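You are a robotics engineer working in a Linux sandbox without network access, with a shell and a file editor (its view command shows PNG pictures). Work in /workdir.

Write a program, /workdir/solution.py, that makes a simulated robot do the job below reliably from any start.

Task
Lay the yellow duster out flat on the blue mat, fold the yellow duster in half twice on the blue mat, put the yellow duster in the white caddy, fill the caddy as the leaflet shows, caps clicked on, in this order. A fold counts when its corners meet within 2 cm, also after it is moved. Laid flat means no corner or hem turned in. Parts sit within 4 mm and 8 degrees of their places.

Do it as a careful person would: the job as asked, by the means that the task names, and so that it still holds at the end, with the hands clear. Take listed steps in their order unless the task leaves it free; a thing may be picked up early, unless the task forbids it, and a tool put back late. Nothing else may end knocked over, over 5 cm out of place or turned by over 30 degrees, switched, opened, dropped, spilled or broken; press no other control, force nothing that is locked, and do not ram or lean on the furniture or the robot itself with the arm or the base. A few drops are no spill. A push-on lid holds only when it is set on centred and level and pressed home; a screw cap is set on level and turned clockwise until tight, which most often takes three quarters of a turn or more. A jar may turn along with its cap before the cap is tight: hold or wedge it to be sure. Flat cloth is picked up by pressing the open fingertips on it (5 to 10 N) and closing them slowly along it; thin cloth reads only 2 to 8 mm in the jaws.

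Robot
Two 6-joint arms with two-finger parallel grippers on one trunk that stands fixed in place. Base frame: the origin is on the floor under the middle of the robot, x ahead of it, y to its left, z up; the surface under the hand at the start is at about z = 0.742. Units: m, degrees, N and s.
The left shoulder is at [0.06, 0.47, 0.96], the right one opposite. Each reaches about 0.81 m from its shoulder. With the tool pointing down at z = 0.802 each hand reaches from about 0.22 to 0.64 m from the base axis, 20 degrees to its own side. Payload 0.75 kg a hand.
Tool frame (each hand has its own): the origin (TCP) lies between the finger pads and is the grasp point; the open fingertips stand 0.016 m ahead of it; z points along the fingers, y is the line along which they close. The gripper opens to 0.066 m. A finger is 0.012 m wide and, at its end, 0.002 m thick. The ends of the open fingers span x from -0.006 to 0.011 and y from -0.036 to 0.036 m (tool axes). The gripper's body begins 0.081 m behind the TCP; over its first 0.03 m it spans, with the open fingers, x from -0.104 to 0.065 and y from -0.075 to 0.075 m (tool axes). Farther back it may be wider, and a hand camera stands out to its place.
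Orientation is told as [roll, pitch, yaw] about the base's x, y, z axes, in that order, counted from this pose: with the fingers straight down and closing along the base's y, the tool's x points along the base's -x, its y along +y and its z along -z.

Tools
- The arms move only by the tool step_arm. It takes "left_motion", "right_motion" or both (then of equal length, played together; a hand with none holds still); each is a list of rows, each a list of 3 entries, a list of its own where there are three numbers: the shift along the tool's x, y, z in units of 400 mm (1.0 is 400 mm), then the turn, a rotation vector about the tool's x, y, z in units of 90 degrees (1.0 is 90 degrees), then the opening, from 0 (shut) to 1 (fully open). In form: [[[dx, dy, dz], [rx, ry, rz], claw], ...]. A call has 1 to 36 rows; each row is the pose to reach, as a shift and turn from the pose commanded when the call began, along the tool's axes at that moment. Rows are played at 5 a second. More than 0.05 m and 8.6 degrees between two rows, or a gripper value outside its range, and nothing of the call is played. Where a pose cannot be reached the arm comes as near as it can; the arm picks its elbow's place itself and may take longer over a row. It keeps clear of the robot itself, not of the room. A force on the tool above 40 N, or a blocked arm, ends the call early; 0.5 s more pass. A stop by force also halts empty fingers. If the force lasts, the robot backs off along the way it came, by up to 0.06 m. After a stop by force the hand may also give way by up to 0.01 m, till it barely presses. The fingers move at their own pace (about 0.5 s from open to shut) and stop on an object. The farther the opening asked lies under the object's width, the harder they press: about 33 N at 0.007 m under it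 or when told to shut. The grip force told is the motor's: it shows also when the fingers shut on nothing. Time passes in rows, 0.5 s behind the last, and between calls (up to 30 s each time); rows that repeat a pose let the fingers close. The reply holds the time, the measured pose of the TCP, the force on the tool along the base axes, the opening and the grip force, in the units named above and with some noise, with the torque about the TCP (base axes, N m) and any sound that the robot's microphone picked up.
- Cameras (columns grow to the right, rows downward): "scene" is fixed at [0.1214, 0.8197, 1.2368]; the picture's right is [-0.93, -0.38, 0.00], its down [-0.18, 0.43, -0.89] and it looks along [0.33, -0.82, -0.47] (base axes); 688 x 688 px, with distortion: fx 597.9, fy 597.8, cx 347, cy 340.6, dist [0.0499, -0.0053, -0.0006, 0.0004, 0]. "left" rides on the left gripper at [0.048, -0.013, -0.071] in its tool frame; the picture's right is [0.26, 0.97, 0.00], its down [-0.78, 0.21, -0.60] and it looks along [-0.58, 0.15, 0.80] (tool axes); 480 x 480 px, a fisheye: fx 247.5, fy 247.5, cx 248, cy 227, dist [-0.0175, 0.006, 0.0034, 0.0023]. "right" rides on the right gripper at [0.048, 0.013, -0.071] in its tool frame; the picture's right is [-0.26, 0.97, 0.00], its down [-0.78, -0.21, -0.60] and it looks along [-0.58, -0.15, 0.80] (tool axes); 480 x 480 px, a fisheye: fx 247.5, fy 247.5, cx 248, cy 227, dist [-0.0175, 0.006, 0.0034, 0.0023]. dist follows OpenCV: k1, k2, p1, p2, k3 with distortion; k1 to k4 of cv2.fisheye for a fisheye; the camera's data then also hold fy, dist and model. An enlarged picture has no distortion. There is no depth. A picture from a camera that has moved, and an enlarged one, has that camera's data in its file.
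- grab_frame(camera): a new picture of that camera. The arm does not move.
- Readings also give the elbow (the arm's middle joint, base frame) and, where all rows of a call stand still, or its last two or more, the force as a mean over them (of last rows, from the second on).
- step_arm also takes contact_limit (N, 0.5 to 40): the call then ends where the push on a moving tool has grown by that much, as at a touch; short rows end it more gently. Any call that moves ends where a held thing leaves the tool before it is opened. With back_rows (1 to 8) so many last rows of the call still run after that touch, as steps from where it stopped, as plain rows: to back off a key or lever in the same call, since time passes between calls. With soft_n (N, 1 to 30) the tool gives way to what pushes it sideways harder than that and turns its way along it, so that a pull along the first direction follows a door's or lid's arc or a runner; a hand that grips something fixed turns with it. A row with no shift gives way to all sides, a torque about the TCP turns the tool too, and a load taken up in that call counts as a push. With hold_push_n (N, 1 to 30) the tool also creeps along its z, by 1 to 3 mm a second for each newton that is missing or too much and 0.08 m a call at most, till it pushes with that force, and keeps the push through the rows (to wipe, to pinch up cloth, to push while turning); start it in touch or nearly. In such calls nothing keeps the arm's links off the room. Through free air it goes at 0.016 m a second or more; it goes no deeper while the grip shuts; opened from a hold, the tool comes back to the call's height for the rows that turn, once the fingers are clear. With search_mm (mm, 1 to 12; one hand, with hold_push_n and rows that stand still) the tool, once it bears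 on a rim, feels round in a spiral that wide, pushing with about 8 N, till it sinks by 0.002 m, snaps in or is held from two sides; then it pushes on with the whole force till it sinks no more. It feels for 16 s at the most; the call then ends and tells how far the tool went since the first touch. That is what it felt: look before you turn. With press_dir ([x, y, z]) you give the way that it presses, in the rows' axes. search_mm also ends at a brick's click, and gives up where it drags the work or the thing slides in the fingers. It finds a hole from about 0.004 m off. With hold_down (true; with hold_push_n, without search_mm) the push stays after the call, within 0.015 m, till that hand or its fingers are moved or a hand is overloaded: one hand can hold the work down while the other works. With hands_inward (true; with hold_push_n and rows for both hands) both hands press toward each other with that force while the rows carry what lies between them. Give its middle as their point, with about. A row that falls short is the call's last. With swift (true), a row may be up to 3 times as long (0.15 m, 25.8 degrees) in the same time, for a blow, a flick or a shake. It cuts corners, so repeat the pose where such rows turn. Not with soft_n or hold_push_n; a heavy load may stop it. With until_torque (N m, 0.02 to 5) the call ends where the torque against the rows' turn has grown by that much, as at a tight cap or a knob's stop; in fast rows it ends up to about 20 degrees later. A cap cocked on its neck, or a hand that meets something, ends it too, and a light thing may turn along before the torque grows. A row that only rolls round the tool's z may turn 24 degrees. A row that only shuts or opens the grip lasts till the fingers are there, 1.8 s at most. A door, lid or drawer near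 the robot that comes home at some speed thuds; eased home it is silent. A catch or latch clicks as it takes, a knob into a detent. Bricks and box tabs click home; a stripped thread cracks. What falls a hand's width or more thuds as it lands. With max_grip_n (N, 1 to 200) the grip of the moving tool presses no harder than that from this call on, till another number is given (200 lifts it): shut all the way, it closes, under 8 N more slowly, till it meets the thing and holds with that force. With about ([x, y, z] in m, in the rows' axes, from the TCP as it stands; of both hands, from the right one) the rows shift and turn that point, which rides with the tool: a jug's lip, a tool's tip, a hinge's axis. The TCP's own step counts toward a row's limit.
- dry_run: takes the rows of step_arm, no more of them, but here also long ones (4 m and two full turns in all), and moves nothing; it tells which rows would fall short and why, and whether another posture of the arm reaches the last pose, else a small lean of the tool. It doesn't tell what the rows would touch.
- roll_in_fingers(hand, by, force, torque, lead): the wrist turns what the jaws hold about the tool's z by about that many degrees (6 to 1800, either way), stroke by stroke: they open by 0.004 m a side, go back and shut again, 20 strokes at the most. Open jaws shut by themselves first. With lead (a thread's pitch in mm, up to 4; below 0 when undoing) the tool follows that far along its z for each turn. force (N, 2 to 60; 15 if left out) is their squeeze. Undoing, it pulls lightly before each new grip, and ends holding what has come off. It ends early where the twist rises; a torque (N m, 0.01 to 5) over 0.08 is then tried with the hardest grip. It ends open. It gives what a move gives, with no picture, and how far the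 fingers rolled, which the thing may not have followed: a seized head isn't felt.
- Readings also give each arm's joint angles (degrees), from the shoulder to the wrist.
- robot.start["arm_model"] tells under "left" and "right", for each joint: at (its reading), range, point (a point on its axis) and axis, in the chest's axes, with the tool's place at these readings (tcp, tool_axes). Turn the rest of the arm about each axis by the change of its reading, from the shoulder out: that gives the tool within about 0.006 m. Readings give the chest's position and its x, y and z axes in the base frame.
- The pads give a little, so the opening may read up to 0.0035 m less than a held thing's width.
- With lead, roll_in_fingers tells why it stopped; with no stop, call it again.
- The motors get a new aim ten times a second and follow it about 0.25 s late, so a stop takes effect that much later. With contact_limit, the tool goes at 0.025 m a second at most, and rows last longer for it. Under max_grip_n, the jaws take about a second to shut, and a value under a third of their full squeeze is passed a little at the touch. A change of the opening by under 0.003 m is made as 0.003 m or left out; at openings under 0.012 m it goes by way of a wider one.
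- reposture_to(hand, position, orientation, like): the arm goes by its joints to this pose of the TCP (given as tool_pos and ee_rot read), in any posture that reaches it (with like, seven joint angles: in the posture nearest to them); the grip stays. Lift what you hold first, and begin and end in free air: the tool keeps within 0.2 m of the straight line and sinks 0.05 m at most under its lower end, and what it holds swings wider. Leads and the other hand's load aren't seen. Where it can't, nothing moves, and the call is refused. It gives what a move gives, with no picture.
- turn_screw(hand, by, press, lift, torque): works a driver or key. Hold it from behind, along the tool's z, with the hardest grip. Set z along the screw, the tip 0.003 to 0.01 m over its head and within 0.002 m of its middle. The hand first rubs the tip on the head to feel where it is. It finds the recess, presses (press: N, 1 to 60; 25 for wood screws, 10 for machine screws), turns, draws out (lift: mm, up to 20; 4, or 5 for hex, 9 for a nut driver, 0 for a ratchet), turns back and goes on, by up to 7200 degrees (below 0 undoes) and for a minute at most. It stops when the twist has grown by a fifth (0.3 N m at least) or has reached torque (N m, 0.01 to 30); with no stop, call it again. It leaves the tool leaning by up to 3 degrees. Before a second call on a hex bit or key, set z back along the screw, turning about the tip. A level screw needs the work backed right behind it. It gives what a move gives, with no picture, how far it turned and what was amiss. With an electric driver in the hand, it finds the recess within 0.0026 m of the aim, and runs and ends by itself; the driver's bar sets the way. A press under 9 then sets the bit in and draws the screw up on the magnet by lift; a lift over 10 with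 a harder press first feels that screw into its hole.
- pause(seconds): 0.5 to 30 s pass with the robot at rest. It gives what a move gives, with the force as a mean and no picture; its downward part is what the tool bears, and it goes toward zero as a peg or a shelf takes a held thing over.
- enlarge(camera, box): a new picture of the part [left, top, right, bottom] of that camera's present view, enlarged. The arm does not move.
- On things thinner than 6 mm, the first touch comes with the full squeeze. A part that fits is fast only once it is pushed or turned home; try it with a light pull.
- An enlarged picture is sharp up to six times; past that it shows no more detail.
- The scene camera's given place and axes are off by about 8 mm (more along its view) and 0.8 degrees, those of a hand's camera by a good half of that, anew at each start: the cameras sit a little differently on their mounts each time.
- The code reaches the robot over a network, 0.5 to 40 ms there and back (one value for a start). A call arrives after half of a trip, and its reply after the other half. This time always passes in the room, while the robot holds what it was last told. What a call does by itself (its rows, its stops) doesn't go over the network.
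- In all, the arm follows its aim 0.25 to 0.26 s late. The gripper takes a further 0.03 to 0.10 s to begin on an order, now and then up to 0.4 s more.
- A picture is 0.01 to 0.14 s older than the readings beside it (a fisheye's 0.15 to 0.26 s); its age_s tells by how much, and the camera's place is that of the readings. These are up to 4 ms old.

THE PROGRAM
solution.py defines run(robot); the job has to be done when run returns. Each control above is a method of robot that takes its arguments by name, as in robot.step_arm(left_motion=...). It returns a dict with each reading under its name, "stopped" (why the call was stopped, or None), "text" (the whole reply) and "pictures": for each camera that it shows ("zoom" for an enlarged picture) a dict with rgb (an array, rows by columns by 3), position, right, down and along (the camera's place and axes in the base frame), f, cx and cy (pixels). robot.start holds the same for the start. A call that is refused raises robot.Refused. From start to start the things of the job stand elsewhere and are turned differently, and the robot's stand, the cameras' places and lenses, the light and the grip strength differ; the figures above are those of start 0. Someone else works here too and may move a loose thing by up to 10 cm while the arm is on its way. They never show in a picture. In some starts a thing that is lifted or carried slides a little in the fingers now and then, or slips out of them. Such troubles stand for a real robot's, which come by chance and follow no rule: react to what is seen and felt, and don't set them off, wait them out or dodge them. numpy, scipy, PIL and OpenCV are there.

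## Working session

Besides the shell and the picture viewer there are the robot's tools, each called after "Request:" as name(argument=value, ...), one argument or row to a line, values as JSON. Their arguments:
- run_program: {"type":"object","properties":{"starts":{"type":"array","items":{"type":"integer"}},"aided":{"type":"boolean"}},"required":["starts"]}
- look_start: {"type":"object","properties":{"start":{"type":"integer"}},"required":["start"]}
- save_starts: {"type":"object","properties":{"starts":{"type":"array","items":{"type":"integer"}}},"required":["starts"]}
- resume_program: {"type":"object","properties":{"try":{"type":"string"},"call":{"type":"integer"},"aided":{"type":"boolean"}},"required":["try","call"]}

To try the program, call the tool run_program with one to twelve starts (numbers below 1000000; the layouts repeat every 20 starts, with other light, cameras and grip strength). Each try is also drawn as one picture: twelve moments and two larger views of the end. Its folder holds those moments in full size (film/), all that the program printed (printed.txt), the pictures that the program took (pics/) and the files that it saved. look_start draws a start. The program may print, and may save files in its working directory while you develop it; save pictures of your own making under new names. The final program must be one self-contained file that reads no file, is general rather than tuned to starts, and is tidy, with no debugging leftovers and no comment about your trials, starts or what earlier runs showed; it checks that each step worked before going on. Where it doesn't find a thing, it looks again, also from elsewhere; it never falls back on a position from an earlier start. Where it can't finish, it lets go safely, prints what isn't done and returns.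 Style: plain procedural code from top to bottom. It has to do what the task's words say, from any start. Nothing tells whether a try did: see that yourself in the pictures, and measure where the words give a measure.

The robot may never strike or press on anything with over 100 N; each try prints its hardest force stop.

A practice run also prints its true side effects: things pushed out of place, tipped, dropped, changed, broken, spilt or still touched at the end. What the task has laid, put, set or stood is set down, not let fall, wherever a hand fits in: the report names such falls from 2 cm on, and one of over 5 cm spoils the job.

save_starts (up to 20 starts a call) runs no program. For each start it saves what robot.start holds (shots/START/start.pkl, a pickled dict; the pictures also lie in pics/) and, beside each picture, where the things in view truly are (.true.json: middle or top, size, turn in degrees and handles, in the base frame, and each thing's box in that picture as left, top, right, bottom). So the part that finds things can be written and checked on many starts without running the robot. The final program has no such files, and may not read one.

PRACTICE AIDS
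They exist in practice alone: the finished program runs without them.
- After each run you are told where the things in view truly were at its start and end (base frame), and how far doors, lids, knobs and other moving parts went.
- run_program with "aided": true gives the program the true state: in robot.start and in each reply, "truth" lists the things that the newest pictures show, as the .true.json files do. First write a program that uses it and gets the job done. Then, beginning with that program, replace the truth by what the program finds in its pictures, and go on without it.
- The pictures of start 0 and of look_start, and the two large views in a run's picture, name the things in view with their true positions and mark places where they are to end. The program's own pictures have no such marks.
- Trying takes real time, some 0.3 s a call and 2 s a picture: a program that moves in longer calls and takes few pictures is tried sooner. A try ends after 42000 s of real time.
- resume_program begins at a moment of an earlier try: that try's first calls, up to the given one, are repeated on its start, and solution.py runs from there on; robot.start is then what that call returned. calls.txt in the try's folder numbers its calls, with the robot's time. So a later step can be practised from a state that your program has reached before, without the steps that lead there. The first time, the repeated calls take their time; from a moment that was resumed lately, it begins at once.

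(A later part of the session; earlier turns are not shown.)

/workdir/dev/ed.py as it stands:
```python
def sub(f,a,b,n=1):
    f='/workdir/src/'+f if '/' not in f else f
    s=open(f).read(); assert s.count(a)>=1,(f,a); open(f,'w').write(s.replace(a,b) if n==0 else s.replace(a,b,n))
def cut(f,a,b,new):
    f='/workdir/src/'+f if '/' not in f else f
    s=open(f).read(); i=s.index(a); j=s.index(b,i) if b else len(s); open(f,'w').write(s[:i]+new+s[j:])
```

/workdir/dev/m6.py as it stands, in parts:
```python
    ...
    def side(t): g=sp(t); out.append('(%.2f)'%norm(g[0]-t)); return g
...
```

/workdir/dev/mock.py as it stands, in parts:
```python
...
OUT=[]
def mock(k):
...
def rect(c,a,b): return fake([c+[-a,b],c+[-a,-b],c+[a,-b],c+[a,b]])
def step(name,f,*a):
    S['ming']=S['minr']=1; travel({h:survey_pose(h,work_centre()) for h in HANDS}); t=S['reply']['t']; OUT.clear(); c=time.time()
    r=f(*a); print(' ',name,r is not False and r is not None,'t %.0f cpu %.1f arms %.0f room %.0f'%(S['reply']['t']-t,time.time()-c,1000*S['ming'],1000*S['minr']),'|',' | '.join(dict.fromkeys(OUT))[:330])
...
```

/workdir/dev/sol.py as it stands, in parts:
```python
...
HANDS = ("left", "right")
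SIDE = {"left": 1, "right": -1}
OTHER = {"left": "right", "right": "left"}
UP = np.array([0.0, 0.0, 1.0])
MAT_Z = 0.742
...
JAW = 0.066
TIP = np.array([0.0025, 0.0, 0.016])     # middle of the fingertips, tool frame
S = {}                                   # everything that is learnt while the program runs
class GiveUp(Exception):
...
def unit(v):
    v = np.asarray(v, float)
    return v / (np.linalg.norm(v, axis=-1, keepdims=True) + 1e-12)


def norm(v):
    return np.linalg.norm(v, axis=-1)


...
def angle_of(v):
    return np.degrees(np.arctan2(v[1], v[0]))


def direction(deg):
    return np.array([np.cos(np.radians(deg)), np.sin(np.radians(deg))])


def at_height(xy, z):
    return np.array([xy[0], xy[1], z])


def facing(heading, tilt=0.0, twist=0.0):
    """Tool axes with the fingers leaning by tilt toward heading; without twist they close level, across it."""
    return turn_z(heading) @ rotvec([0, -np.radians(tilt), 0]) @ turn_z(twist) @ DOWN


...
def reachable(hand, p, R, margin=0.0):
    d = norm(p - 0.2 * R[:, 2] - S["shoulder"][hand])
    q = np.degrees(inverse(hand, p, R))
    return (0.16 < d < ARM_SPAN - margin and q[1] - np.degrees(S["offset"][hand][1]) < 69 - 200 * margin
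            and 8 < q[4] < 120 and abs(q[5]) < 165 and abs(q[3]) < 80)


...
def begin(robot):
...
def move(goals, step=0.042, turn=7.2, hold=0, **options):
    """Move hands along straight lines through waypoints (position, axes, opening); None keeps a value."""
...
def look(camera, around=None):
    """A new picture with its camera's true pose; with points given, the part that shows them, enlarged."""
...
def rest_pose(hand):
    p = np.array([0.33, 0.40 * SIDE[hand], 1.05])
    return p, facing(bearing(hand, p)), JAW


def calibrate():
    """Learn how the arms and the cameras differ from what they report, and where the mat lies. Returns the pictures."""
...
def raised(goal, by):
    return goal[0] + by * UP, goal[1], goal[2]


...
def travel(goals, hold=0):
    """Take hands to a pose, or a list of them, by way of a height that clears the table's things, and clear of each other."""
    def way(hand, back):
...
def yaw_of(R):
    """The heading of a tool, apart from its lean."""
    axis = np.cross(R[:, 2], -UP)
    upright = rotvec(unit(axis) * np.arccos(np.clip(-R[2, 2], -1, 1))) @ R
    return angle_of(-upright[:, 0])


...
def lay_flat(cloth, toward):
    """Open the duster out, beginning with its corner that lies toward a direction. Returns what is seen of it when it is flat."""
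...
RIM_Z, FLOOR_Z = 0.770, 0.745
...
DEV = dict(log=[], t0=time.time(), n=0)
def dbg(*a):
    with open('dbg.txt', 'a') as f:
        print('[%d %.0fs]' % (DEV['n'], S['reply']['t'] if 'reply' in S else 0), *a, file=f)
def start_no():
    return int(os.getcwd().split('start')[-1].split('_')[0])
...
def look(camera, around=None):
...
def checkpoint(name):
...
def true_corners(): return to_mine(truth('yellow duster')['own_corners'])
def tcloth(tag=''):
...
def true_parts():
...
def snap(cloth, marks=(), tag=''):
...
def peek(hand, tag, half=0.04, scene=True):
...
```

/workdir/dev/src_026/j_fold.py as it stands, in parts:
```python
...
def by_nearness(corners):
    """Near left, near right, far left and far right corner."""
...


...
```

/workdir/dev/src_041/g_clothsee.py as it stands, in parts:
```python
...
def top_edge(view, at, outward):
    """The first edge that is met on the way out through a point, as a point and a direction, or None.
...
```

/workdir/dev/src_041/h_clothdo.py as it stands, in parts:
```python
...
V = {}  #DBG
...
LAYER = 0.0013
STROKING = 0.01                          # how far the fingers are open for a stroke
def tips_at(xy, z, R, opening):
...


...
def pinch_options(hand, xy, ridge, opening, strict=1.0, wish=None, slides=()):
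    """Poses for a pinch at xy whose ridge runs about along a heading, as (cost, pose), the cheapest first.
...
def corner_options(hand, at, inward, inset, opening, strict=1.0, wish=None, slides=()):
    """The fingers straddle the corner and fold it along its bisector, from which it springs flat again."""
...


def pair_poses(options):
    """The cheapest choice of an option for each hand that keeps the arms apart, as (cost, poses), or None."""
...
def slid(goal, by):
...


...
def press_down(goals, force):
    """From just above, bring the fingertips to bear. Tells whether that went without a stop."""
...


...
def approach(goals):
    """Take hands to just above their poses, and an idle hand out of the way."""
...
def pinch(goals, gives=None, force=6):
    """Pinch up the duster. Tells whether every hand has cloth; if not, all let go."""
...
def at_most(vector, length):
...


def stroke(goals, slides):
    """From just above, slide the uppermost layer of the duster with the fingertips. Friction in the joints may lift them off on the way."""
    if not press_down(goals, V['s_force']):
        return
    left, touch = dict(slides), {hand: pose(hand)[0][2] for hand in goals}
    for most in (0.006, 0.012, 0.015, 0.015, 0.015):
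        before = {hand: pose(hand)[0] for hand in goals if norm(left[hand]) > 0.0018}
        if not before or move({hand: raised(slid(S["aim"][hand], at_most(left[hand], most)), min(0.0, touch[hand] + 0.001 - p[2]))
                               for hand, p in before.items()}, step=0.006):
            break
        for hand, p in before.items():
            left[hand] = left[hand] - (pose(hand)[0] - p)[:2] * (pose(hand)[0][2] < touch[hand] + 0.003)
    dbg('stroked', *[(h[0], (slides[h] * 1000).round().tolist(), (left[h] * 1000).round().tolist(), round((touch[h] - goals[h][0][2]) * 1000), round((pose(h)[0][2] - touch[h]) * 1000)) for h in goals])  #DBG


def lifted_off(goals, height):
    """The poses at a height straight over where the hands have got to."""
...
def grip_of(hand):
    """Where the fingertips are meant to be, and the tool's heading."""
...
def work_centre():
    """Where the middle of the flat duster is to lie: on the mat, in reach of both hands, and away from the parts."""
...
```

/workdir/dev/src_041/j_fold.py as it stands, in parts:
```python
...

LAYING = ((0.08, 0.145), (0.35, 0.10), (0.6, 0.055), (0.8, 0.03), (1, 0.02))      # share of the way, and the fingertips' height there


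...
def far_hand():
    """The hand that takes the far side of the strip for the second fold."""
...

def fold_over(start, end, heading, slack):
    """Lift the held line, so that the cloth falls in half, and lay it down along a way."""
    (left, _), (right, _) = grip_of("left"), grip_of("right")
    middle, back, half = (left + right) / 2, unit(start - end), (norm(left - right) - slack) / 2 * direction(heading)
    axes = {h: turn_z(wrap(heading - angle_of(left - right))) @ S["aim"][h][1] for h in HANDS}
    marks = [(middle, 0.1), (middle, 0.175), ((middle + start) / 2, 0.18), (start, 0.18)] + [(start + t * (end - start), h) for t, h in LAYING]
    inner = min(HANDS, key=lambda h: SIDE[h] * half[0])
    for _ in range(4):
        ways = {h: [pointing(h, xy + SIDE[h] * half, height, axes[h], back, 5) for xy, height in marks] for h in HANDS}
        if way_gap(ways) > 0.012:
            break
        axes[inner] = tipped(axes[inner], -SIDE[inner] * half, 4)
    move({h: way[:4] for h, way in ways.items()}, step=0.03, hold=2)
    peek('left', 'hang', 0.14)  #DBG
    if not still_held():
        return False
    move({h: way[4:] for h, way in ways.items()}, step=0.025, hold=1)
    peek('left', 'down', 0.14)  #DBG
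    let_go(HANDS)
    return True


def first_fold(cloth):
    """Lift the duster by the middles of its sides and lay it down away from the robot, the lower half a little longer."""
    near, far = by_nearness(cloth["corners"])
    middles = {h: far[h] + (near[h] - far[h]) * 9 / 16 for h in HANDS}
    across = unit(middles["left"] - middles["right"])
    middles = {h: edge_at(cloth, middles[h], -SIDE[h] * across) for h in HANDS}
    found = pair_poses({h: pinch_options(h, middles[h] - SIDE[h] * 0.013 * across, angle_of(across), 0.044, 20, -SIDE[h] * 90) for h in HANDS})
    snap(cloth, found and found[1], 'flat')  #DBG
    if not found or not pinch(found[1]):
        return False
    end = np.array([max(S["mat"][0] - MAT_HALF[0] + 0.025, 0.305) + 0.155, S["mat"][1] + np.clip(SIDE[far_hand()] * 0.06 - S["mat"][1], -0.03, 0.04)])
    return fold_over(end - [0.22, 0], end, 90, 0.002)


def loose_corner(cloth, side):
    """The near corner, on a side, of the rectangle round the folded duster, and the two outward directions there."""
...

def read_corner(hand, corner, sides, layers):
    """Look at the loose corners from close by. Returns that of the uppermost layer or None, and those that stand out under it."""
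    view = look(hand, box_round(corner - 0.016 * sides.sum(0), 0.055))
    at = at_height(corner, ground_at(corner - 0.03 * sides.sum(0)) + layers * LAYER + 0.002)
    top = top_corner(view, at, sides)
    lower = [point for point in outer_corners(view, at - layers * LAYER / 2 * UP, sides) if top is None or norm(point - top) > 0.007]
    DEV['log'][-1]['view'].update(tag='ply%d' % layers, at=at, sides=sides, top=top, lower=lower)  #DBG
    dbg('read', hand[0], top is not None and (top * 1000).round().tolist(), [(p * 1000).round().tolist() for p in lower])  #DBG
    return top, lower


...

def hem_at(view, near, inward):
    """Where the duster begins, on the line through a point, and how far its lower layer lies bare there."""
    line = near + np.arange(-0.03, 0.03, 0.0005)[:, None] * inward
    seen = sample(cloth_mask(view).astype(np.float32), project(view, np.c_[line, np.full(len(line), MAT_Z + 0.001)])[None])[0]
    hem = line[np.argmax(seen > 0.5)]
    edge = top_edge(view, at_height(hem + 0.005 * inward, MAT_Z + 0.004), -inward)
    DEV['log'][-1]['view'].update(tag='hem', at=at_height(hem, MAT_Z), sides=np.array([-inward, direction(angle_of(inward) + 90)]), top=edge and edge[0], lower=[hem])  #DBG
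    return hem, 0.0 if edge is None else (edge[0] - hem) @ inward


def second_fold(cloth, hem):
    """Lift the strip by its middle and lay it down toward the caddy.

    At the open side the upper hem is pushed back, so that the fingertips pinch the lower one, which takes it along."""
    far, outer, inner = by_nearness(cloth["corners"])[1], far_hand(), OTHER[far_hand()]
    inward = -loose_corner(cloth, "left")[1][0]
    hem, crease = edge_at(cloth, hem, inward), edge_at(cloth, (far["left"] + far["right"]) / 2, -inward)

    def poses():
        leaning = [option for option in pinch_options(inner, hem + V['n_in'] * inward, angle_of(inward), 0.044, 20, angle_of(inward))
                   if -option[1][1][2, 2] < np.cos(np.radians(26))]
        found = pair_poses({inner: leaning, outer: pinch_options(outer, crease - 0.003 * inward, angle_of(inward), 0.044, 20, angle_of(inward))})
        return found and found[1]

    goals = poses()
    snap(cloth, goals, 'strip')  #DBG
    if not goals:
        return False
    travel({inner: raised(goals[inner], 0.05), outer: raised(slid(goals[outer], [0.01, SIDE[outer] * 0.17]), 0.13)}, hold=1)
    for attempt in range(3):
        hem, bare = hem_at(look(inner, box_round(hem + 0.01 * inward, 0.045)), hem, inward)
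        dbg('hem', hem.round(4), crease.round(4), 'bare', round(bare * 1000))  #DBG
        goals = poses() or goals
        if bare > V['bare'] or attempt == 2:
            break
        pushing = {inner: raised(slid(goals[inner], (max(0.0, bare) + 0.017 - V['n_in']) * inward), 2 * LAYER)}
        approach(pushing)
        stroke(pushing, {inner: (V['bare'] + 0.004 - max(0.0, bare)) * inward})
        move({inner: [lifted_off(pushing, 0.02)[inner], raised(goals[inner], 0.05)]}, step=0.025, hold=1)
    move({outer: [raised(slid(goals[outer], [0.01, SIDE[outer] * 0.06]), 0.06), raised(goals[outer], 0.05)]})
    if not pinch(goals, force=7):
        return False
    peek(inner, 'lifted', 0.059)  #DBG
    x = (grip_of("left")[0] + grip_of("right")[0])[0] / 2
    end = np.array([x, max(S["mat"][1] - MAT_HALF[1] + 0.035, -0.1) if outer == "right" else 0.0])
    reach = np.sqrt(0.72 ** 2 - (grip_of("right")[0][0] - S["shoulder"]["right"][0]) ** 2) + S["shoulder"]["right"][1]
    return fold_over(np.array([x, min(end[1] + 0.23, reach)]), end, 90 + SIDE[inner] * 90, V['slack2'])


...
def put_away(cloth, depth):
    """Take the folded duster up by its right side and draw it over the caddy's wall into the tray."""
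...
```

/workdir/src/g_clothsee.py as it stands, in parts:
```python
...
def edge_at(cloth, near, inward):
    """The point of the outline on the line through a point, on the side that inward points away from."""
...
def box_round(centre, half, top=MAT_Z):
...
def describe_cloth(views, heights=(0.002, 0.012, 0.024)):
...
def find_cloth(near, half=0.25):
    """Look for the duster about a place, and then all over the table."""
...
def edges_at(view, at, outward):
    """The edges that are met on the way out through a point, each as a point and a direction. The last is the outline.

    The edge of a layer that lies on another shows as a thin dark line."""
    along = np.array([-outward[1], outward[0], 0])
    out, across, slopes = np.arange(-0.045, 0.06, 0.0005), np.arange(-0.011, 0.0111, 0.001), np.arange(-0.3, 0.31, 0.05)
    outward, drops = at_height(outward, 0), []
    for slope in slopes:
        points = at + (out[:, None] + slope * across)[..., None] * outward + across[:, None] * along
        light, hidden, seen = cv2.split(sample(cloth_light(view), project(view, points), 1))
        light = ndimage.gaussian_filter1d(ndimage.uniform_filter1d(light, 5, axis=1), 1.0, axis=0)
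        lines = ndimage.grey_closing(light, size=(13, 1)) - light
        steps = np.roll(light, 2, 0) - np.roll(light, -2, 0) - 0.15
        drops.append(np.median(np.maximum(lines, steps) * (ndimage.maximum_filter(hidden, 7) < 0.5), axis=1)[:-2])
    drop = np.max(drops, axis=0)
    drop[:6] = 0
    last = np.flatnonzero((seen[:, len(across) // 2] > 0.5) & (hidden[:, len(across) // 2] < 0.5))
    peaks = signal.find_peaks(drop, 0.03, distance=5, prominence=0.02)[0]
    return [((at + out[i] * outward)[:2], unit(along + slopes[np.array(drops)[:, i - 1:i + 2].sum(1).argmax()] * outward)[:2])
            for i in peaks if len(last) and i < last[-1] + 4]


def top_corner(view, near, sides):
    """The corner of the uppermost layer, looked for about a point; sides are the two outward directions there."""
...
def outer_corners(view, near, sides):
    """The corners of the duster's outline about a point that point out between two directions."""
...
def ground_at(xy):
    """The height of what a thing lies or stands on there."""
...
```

```bash
cd /workdir && PYTHONPATH=dev python3 - <<'E'
from ed import *
f='src/j_fold.py'
sub('src/g_clothsee.py','signal.find_peaks(drop, 0.03, distance=5, prominence=0.02)','signal.find_peaks(drop, 0.04, distance=5, prominence=0.025)')
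sub(f,'''LAYING = ((0.08, 0.145), (0.35, 0.10), (0.6, 0.055), (0.8, 0.03), (1, 0.02))      # share of the way, and the fingertips' height there
''','''LAYING = ((0.06, 1.04), (0.36, 0.82), (0.6, 0.5), (0.82, 0.24), (1, 0))      # share of the way, and of the hanging length that is still aloft
''')
sub(f,'''def fold_over(start, end, heading, slack):
    """Lift the held line, so that the cloth falls in half, and lay it down along a way."""''','''def fold_over(start, end, heading, slack, length):
    """Lift the held line, so that the cloth falls in half, and lay it down along a way: gently at first, lest a hem turn under."""''')
sub(f,'''    marks = [(middle, 0.1), (middle, 0.175), ((middle + start) / 2, 0.18), (start, 0.18)] + [(start + t * (end - start), h) for t, h in LAYING]
''','''    marks = [(middle, 0.1)] + [(xy, length + 0.022) for xy in (middle, (middle + start) / 2, start)]
    marks += [(start + t * (end - start), max(0.02, share * length)) for t, share in LAYING]
''')
sub(f,"return fold_over(end - [0.22, 0], end, 90, 0.002)","return fold_over(end - [0.22, 0], end, 90, 0.002, 0.157)")
cut(f,'def read_corner(','def hem_at(','''def extent(cloth):
    """The depth and the width of the rectangle round the duster."""
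    near, far = by_nearness(cloth["box"])
    return norm(far["left"] - near["left"]), norm(near["left"] - near["right"])


def read_corner(hand, corner, sides, layers):
    """Look at the loose corners from close by.

    Returns that of the uppermost layer or None, those that stand out under it, and how far each layer stands out at the near side."""
    view = look(hand, box_round(corner - 0.016 * sides.sum(0), 0.055))
    at = at_height(corner, ground_at(corner - 0.03 * sides.sum(0)) + layers * LAYER + 0.002)
    top = top_corner(view, at, sides)
    DEV['log'][-1]['view'].update(tag='ply%d' % layers, at=at, sides=sides, top=top, lower=[])  #DBG
    if top is None:
        return None, [], []
    lower = [point for point in outer_corners(view, at - layers * LAYER / 2 * UP, sides) if norm(point - top) > 0.007]
    edges = [point @ sides[0] for point, _ in edges_at(view, at_height(top - 0.024 * sides[1], at[2]), sides[0])]
    DEV['log'][-1]['view'].update(lower=lower)  #DBG
    dbg('read', hand[0], (top * 1000).round().tolist(), [((p - top) * 1000).round().tolist() for p in lower], [round((e - edges[0]) * 1000) for e in edges[1:]])  #DBG
    return top, sorted(lower, key=lambda point: -point @ sides[0]), [edge - edges[0] for edge in edges[1:]]


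def hover_over(corners):
    """Take hands over loose corners, from where they see them and can stroke them. Returns their poses, or None."""
    inward = {hand: -unit(sides.sum(0)) for hand, (_, sides) in corners.items()}
    found = pair_poses({h: corner_options(h, corners[h][0], inward[h], 0.026, STROKING, 3, angle_of(inward[h]), [0.03 * inward[h]]) for h in corners})
    hovers = found and {hand: raised((*goal[:2], JAW), 0.06) for hand, goal in found[1].items()}
    if hovers:
        travel({hand: hovers.get(hand, rest_pose(hand)) for hand in HANDS}, hold=1)
    return hovers


def stroke_from(hovers, spots, slides, layers):
    """Go down from where the hands hover, stroke the duster from spots on by so much, and go back."""
    goals = {}
    for hand, spot in spots.items():
        p, R, _ = hovers[hand]
        goals[hand] = tips_at(spot, (p + R @ TIP)[2] - 0.06 + layers * LAYER, R, STROKING)
    move({hand: [raised(goal, 0.04), raised(goal, 0.012)] for hand, goal in goals.items()}, step=0.025)
    stroke(goals, slides)
    move({hand: [goal, hovers[hand]] for hand, goal in lifted_off(goals, 0.03).items()}, step=0.025, hold=1)


def even_out(cloth):
    """Stroke the corners of the strip's upper layer onto those of the lower one. Returns the middle between them, or None."""
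    corners = {hand: loose_corner(cloth, hand) for hand in HANDS}
    hovers, below, open_hands = hover_over(corners), {}, list(HANDS)
    for attempt in range(6 if hovers else 0):
        spots, slides = {}, {}
        for hand in list(open_hands):
            corner, sides = corners[hand]
            top, lower, _ = read_corner(hand, corner, sides, 2)
            if attempt == 0 and lower:
                below[hand] = lower[0]
            if top is not None and hand in below:
                slide = below[hand] + [0, -0.005] - top
                if norm(slide) < 0.0045 + 0.0007 * attempt:
                    open_hands.remove(hand)
                else:
                    spots[hand], slides[hand] = top - (0.016, 0.016, 0.026)[attempt % 3] * sides.sum(0), at_most(slide, 0.04)
        tcloth('even%d' % attempt)  #DBG
        if not open_hands:
            return (below["left"] + below["right"]) / 2
        if len(below) < 2 or attempt == 5:
            break
        if spots:
            stroke_from(hovers, spots, slides, 2)
    return None


''')
sub(f,'''    edge = top_edge(view, at_height(hem + 0.005 * inward, MAT_Z + 0.004), -inward)
''','''    edges = edges_at(view, at_height(hem + 0.005 * inward, MAT_Z + 0.004), -inward)
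''')
sub(f,"top=edge and edge[0], lower=[hem])  #DBG","top=edges[0][0] if edges else None, lower=[hem])  #DBG")
sub(f,"return hem, 0.0 if edge is None else (edge[0] - hem) @ inward","return hem, max(0.0, (edges[0][0] - hem) @ inward) if edges else 0.0")
cut(f,'def second_fold(','    x = (grip_of("left")','''def second_fold(cloth, hem):
    """Lift the strip by its middle and lay it down toward the caddy.

    At the open side a margin of the lower hem is laid bare: the fingertips pinch that, and the pads take the upper hem with it."""
    far, outer, inner = by_nearness(cloth["corners"])[1], far_hand(), OTHER[far_hand()]
    inward = -loose_corner(cloth, "left")[1][0]
    hem, crease = edge_at(cloth, hem, inward), edge_at(cloth, (far["left"] + far["right"]) / 2 + [0, V['c_off']], -inward)

    def poses(inset):
        leaning = [option for option in pinch_options(inner, hem + inset * inward, angle_of(inward), 0.044, 20, angle_of(inward))
                   if -option[1][1][2, 2] < np.cos(np.radians(26))]
        found = pair_poses({inner: leaning, outer: pinch_options(outer, crease - 0.003 * inward, angle_of(inward), 0.044, 20, angle_of(inward))})
        return found and found[1]

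    goals, inset = poses(0.01), 0.01
    snap(cloth, goals, 'strip')  #DBG
    if not goals:
        return False
    travel({inner: raised(goals[inner], 0.05), outer: raised(slid(goals[outer], [0.01, SIDE[outer] * 0.17]), 0.13)}, hold=1)
    for attempt in range(4):
        hem, bare = hem_at(look(inner, box_round(hem + 0.01 * inward, 0.045)), hem, inward)
        dbg('hem', hem.round(4), crease.round(4), 'bare', round(bare * 1000))  #DBG
        inset = max(0.009, bare - V['n_gap'])
        goals = poses(inset) or goals
        if bare > V['bare'] or attempt == 3:
            break
        pushing = {inner: raised(slid(goals[inner], (bare + 0.017 - inset) * inward), 2 * LAYER)}
        approach(pushing)
        stroke(pushing, {inner: (V['bare'] + 0.004 - bare) * inward})
        move({inner: [lifted_off(pushing, 0.02)[inner], raised(goals[inner], 0.05)]}, step=0.025, hold=1)
    move({outer: [raised(slid(goals[outer], [0.01, SIDE[outer] * 0.06]), 0.06), raised(goals[outer], 0.05)]})
    if not pinch(goals, force=7):
        return False
    peek(inner, 'lifted', 0.059)  #DBG
''')
sub(f,'''end, 90 + SIDE[inner] * 90, V['slack2'])
''','''end, 90 + SIDE[inner] * 90, -0.003, 0.137)


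def square_up(cloth):
    """Stroke the upper half of the folded duster onto the lower one, which is uncovered first. Tells whether the corners then meet."""
    corner, sides = loose_corner(cloth, "left")
    hovers, bottom, pulls = hover_over({"left": (corner, sides)}), None, 0
    for attempt in range(7 if hovers else 0):
        top, lower, margins = read_corner("left", corner, sides, 4)
        tcloth('sq%d' % attempt)  #DBG
        if top is None:
            return False
        if bottom is None and lower and (len(margins) > 1 or pulls > 2):
            bottom = lower[0]
        if bottom is None and pulls > 2:
            return False
        if bottom is None:
            hem, pulls = top + max(margins + [0.0]) * sides[0] - 0.018 * sides[1], pulls + 1
            spot = hem - 0.153 * sides[0] if V['reveal'] == 'far' else hem - 0.008 * sides[0]
            dbg('REVEAL', V['reveal'])  #DBG
            stroke_from(hovers, {"left": spot}, {"left": -0.013 * sides[0]}, 4)
            continue
        slide = bottom + V['over'] * sides[1] - top
        if norm(slide) < 0.004 + 0.0007 * attempt:
            return True
        stroke_from(hovers, {"left": top - 0.016 * sides.sum(0)}, {"left": at_most(slide, 0.04)}, 4)
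    return False
''')
s=open(f).read()
open(f,'w').write(s.rstrip()+'''


def packet_meets(cloth):
    """Look at the loose corners in the tray from outside them. Tells whether they still meet."""
    corner, sides = loose_corner(cloth, "left")
    for heading in (-45, -30, -15, 0):
        goal = tips_at(corner - 0.012 * sides.sum(0), FLOOR_Z + 0.085, facing(heading), JAW)
        if reachable("right", *goal[:2]):
            break
    travel({"right": goal, "left": rest_pose("left")}, hold=1)
    top, lower, margins = read_corner("right", corner, sides, 4)
    return top is not None and all(norm(point - top) < 0.018 for point in lower)
''')
sub('src/h_clothdo.py',"press_down(goals, V['s_force'])","press_down(goals, 3.5)")
E
cat > dev/e16.py <<'E'
def one_round(cloth, toward, r):
    cloth = lay_flat(cloth, toward); checkpoint('flat%d' % r); tcloth('FLAT')
    C = true_corners(); o = np.argsort(C[:, 0])
    T = sorted(o[:2], key=lambda i: -C[i, 1]); B = sorted(o[2:], key=lambda i: -C[i, 1])
    dbg('ORDER', [int(i) for i in (T[1], B[1], B[0], T[0])])
    sizes = lambda c: [round(x * 1000) for x in extent(c)]
    ok = first_fold(cloth); cloth = find_cloth(work_centre()); tcloth('FOLD1'); dbg('SIZE1', ok, sizes(cloth)); snap(cloth, (), 'fold1')
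    if not ok or not 170 < sizes(cloth)[0] < 205 or sizes(cloth)[1] > 340: return cloth, direction(180)
    hem = even_out(cloth)
    cloth = find_cloth(work_centre()); tcloth('ALIGNED'); dbg('SIZEA', hem is not None, sizes(cloth)); checkpoint('al%d' % r)
    if hem is None: snap(cloth, (), 'uneven'); return cloth, direction(180)
    ok = second_fold(cloth, hem); cloth = find_cloth(work_centre()); tcloth('FOLD2'); dbg('SIZE2', ok, sizes(cloth)); checkpoint('f2%d' % r)
    snap(cloth, (), 'fold2')
    if not ok or cloth['share'] > 0.35 or max(sizes(cloth)) > 195: return cloth, direction(135)
    ok = square_up(cloth)
    cloth = find_cloth(cloth['centre']); tcloth('EVEN2'); dbg('SIZEE', ok, sizes(cloth)); checkpoint('ev%d' % r); snap(cloth, (), 'even2')
    for attempt in range(3):
        ok = put_away(cloth, V['depth'] + 0.006 * attempt); dbg('PUT', ok)
        cloth = find_cloth(S['caddy'][:2] if ok else cloth['centre'], 0.2)
        if ok: break
    tcloth('TRAY'); dbg('SIZET', ok, sizes(cloth), ((cloth['box'].mean(0) - S['caddy'][:2]) * 1000).round()); snap(cloth, (), 'tray'); checkpoint('tray%d' % r)
    if ok and max(sizes(cloth)) < 195: dbg('MEETS', packet_meets(cloth))
    return cloth, direction(135)

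def body(robot):
    k = start_no() // 20 % 12
    V.update(steps=10, open=0.032, skim=0.004, taut=0.004, peek=0)
    begin(robot); views = calibrate(); heap = describe_cloth(views); true_parts()
    cloth, toward = find_cloth(heap['centre']), unit([1, -0.35])
    V.update(c_off=[0.003, 0.009][k % 2], reveal=['far', 'margin'][k // 2 % 2], bare=[0.006, 0.009][k // 3 % 2], n_gap=0.001, depth=[0.018, 0.024, 0.021][k % 3], over=0.004)
    dbg('ROUND', 0, {n: V[n] for n in ('c_off', 'reveal', 'bare', 'depth')})
    one_round(cloth, toward, 0)
E
python3 build.py dev/e16.py && cat dev/m16.py | head -50
```

```text
import sys; sys.path.insert(0,'/workdir/dev')
from mock import *
V.update(steps=16, open=0.032, skim=0.004, taut=0.004, s_in=0.022, peek=1, bare=0.014, slack2=-0.003,s_force=5,bias=0,n_in=.009,pat=1,depth=.03)
def R(c,a,b): r=rect(c,a,b); r['box']=r['corners']; return r
for n,k in enumerate(map(int,sys.argv[1:])):
    mock(k); m=S['mat'][:2]; print('LAYOUT',k,m); c=work_centre(); sq=R(c,.155,.155)
    sol.peek=lambda h,tag,*a: None; sol.look=lambda *a:None; DEV['log']=[dict(view={})]
    od=sol.dbg; sol.dbg=lambda *a: OUT.append(str(a[:3])) if a[0] in('unreached',) or a[0]=='iron' and len(a[1] or ())<2 else od(*a)
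    step('smooth',lambda:smooth(R(c,.148,.148)) or 1)
    step('fold1',first_fold,sq); e=(grip_of('left')[0]+grip_of('right')[0])/2
    st=R(e-[.075,0],.086,.156); cnt={}
    def rc(hand,corner,sides,layers):
        cnt[hand]=cnt.get(hand,0)+1; return (corner-(.03*sides[0] if cnt[hand]%3==1 else 0)), [corner]
    sol.read_corner=rc
    step('even',even_out,{h:loose_corner(st,h) for h in HANDS},2,0)
    st=R(e-[.082,0],.079,.156); hs=[0,.02]; sol.hem_at=lambda v,near,i:(near,hs.pop(0))
    step('fold2',second_fold,st,e-[.16,0]); e=(grip_of('left')[0]+grip_of('right')[0])/2; print('    end',e.round(3))
    pk=R(e+[0,.07],.078,.078); cnt.clear()
    step('even2',even_out,{'left':loose_corner(pk,'left')},4,0)
    step('away',put_away,pk,.03); cnt.clear()
    step('even3',even_out,{'right':loose_corner(R(S['caddy'][:2],.078,.078),'left')},4,0)
    step('refetch',fetch,R(S['caddy'][:2],.078,.078),direction(135),0)
```

```bash
cd /workdir && cat > dev/m17.py <<'E'
import sys; sys.path.insert(0,'/workdir/dev')
from mock import *
V.update(steps=16, open=0.032, skim=0.004, taut=0.004, peek=0, c_off=.009, reveal='far', bare=.009, n_gap=.001, depth=.02, over=.004)
def R(c,a,b): r=rect(c,a,b); r['box']=r['corners']; return r
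for n,k in enumerate(map(int,sys.argv[1:])):
    mock(k); m=S['mat'][:2]; print('LAYOUT',k,m); c=work_centre(); sq=R(c,.155,.155)
    sol.peek=lambda h,tag,*a: None; sol.look=lambda *a:None; DEV['log']=[dict(view={})]
    od=sol.dbg; sol.dbg=lambda *a: OUT.append(str(a[:3])) if a[0] in('unreached',) or a[0]=='iron' and len(a[1] or ())<2 else od(*a)
    step('fold1',first_fold,sq); e=(grip_of('left')[0]+grip_of('right')[0])/2
    st=R(e-[.075,0],.086,.156); cnt={}
    def rc(hand,corner,sides,layers):
        cnt[hand]=cnt.get(hand,0)+1
        if layers==4: return corner-(.02*sides[0] if cnt[hand]<3 else -.004*sides[1]),[corner],[.01]*min(2,cnt[hand])
        return (corner-(.03*sides[0] if cnt[hand]%3==1 else [0,.005])), [corner], []
    sol.read_corner=rc
    step('even',lambda:even_out(st) is not None)
    st=R(e-[.082,0],.079,.156); hs=[0,.012]; sol.hem_at=lambda v,near,i:(near,hs.pop(0))
    step('fold2',second_fold,st,e-[.16,0]); e=(grip_of('left')[0]+grip_of('right')[0])/2; print('    end',e.round(3))
    pk=R(e+[0,.07],.078,.078); cnt.clear()
    step('square',square_up,pk)
    step('away',put_away,pk,.02); cnt.clear()
    step('meets',packet_meets,R(S['caddy'][:2],.078,.078)); print('   yaw',round(yaw_of(S['aim']['right'][1])))
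E
python3 dev/m17.py 0 1 2 3 8 2>&1 | cut -c1-170
```

```text
LAYOUT 0 [0.466 0.01 ]
  fold1 True t 14 cpu 1.0 arms 52 room 20 | [('l', 18, -90), ('r', 18, 90)]
Traceback (most recent call last):
  File "/workdir/dev/m17.py", line 16, in <module>
    step('even',lambda:even_out(st) is not None)
    ~~~~^^^^^^^^^^^^^^^^^^^^^^^^^^^^^^^^^^^^^^^^
  File "/workdir/dev/mock.py", line 36, in step
    r=f(*a); print(' ',name,r is not False and r is not None,'t %.0f cpu %.1f arms %.0f room %.0f'%(S['reply']['t']-t,time.time()-c,1000*S['ming'],1000*S['minr']),'|',' |
  File "/workdir/dev/m17.py", line 16, in <lambda>
    step('even',lambda:even_out(st) is not None)
                       ~~~~~~~~^^^^
  File "/workdir/dev/sol.py", line 1584, in even_out
    hovers, below, open_hands = hover_over(corners), {}, list(HANDS)
                                ~~~~~~~~~~^^^^^^^^^
TypeError: hover_over() missing 1 required positional argument: 'goal'
```

```bash
cd /workdir && sed -i 's/hover_over(/go_over_corners(/g' src/j_fold.py && python3 build.py dev/e16.py && cat src/*.py | grep -o "^def [a-z_0-9]*" | sort | uniq -d; python3 dev/m17.py 0 1 2 3 8 2>&1 | cut -c1-170
```

```text
LAYOUT 0 [0.466 0.01 ]
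  fold1 True t 14 cpu 1.0 arms 52 room 20 | [('l', 18, -90), ('r', 18, 90)]
  even True t 10 cpu 1.0 arms 52 room 14 | 
  fold2 True t 22 cpu 2.2 arms 14 room 21 | [('l', 30, 0), ('r', 12, 0)]
    end [ 0.375 -0.101]
  square True t 17 cpu 0.5 arms 38 room 52 | 
  away True t 14 cpu 0.3 arms 52 room 8 | 
  meets False t 4 cpu 0.1 arms 52 room 59 | 
   yaw -45
LAYOUT 1 [0.566 0.11 ]
  fold1 True t 14 cpu 0.9 arms 114 room 13 | [('l', 18, -90), ('r', 18, 90)]
  even True t 10 cpu 1.1 arms 125 room 16 | 
  fold2 True t 22 cpu 2.3 arms 6 room 67 | [('l', 18, 0), ('r', 36, 7)]
    end [0.438 0.   ]
  square True t 17 cpu 0.7 arms 20 room 95 | 
  away True t 14 cpu 0.3 arms 128 room 8 | 
  meets False t 4 cpu 0.1 arms 128 room 59 | 
   yaw -45
LAYOUT 2 [0.466 0.11 ]
  fold1 True t 14 cpu 0.9 arms 102 room 19 | [('l', 18, -90), ('r', 18, 90)]
  even True t 10 cpu 0.8 arms 104 room 13 | 
  fold2 True t 22 cpu 2.7 arms 13 room 22 | [('l', 12, 0), ('r', 27, 0)]
    end [ 0.374 -0.   ]
  square True t 17 cpu 0.6 arms 28 room 57 | 
  away True t 14 cpu 0.2 arms 104 room 8 | 
  meets False t 4 cpu 0.1 arms 104 room 59 | 
   yaw -45
LAYOUT 3 [ 0.566 -0.04 ]
  fold1 True t 14 cpu 0.8 arms 112 room 19 | [('l', 18, -90), ('r', 18, 90)]
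  even True t 10 cpu 0.9 arms 120 room 25 | 
  fold2 True t 22 cpu 1.6 arms 16 room 61 | [('l', 42, 0), ('r', 18, 0)]
    end [ 0.438 -0.1  ]
  square True t 17 cpu 0.5 arms 37 room 81 | 
  away True t 15 cpu 0.2 arms 122 room 8 | 
  meets False t 4 cpu 0.1 arms 122 room 59 | 
   yaw -45
LAYOUT 8 [ 0.466 -0.09 ]
  fold1 True t 14 cpu 0.7 arms 107 room 9 | [('l', 18, -90), ('r', 18, 90)]
  even True t 10 cpu 0.7 arms 112 room 59 | 
  fold2 True t 23 cpu 1.5 arms 13 room 21 | [('l', 30, 0), ('r', 12, 0)]
    end [ 0.374 -0.101]
  square True t 17 cpu 0.5 arms 19 room 59 | 
  away True t 15 cpu 0.1 arms 112 room 8 | 
  meets False t 4 cpu 0.1 arms 112 room 59 | 
   yaw -45
```

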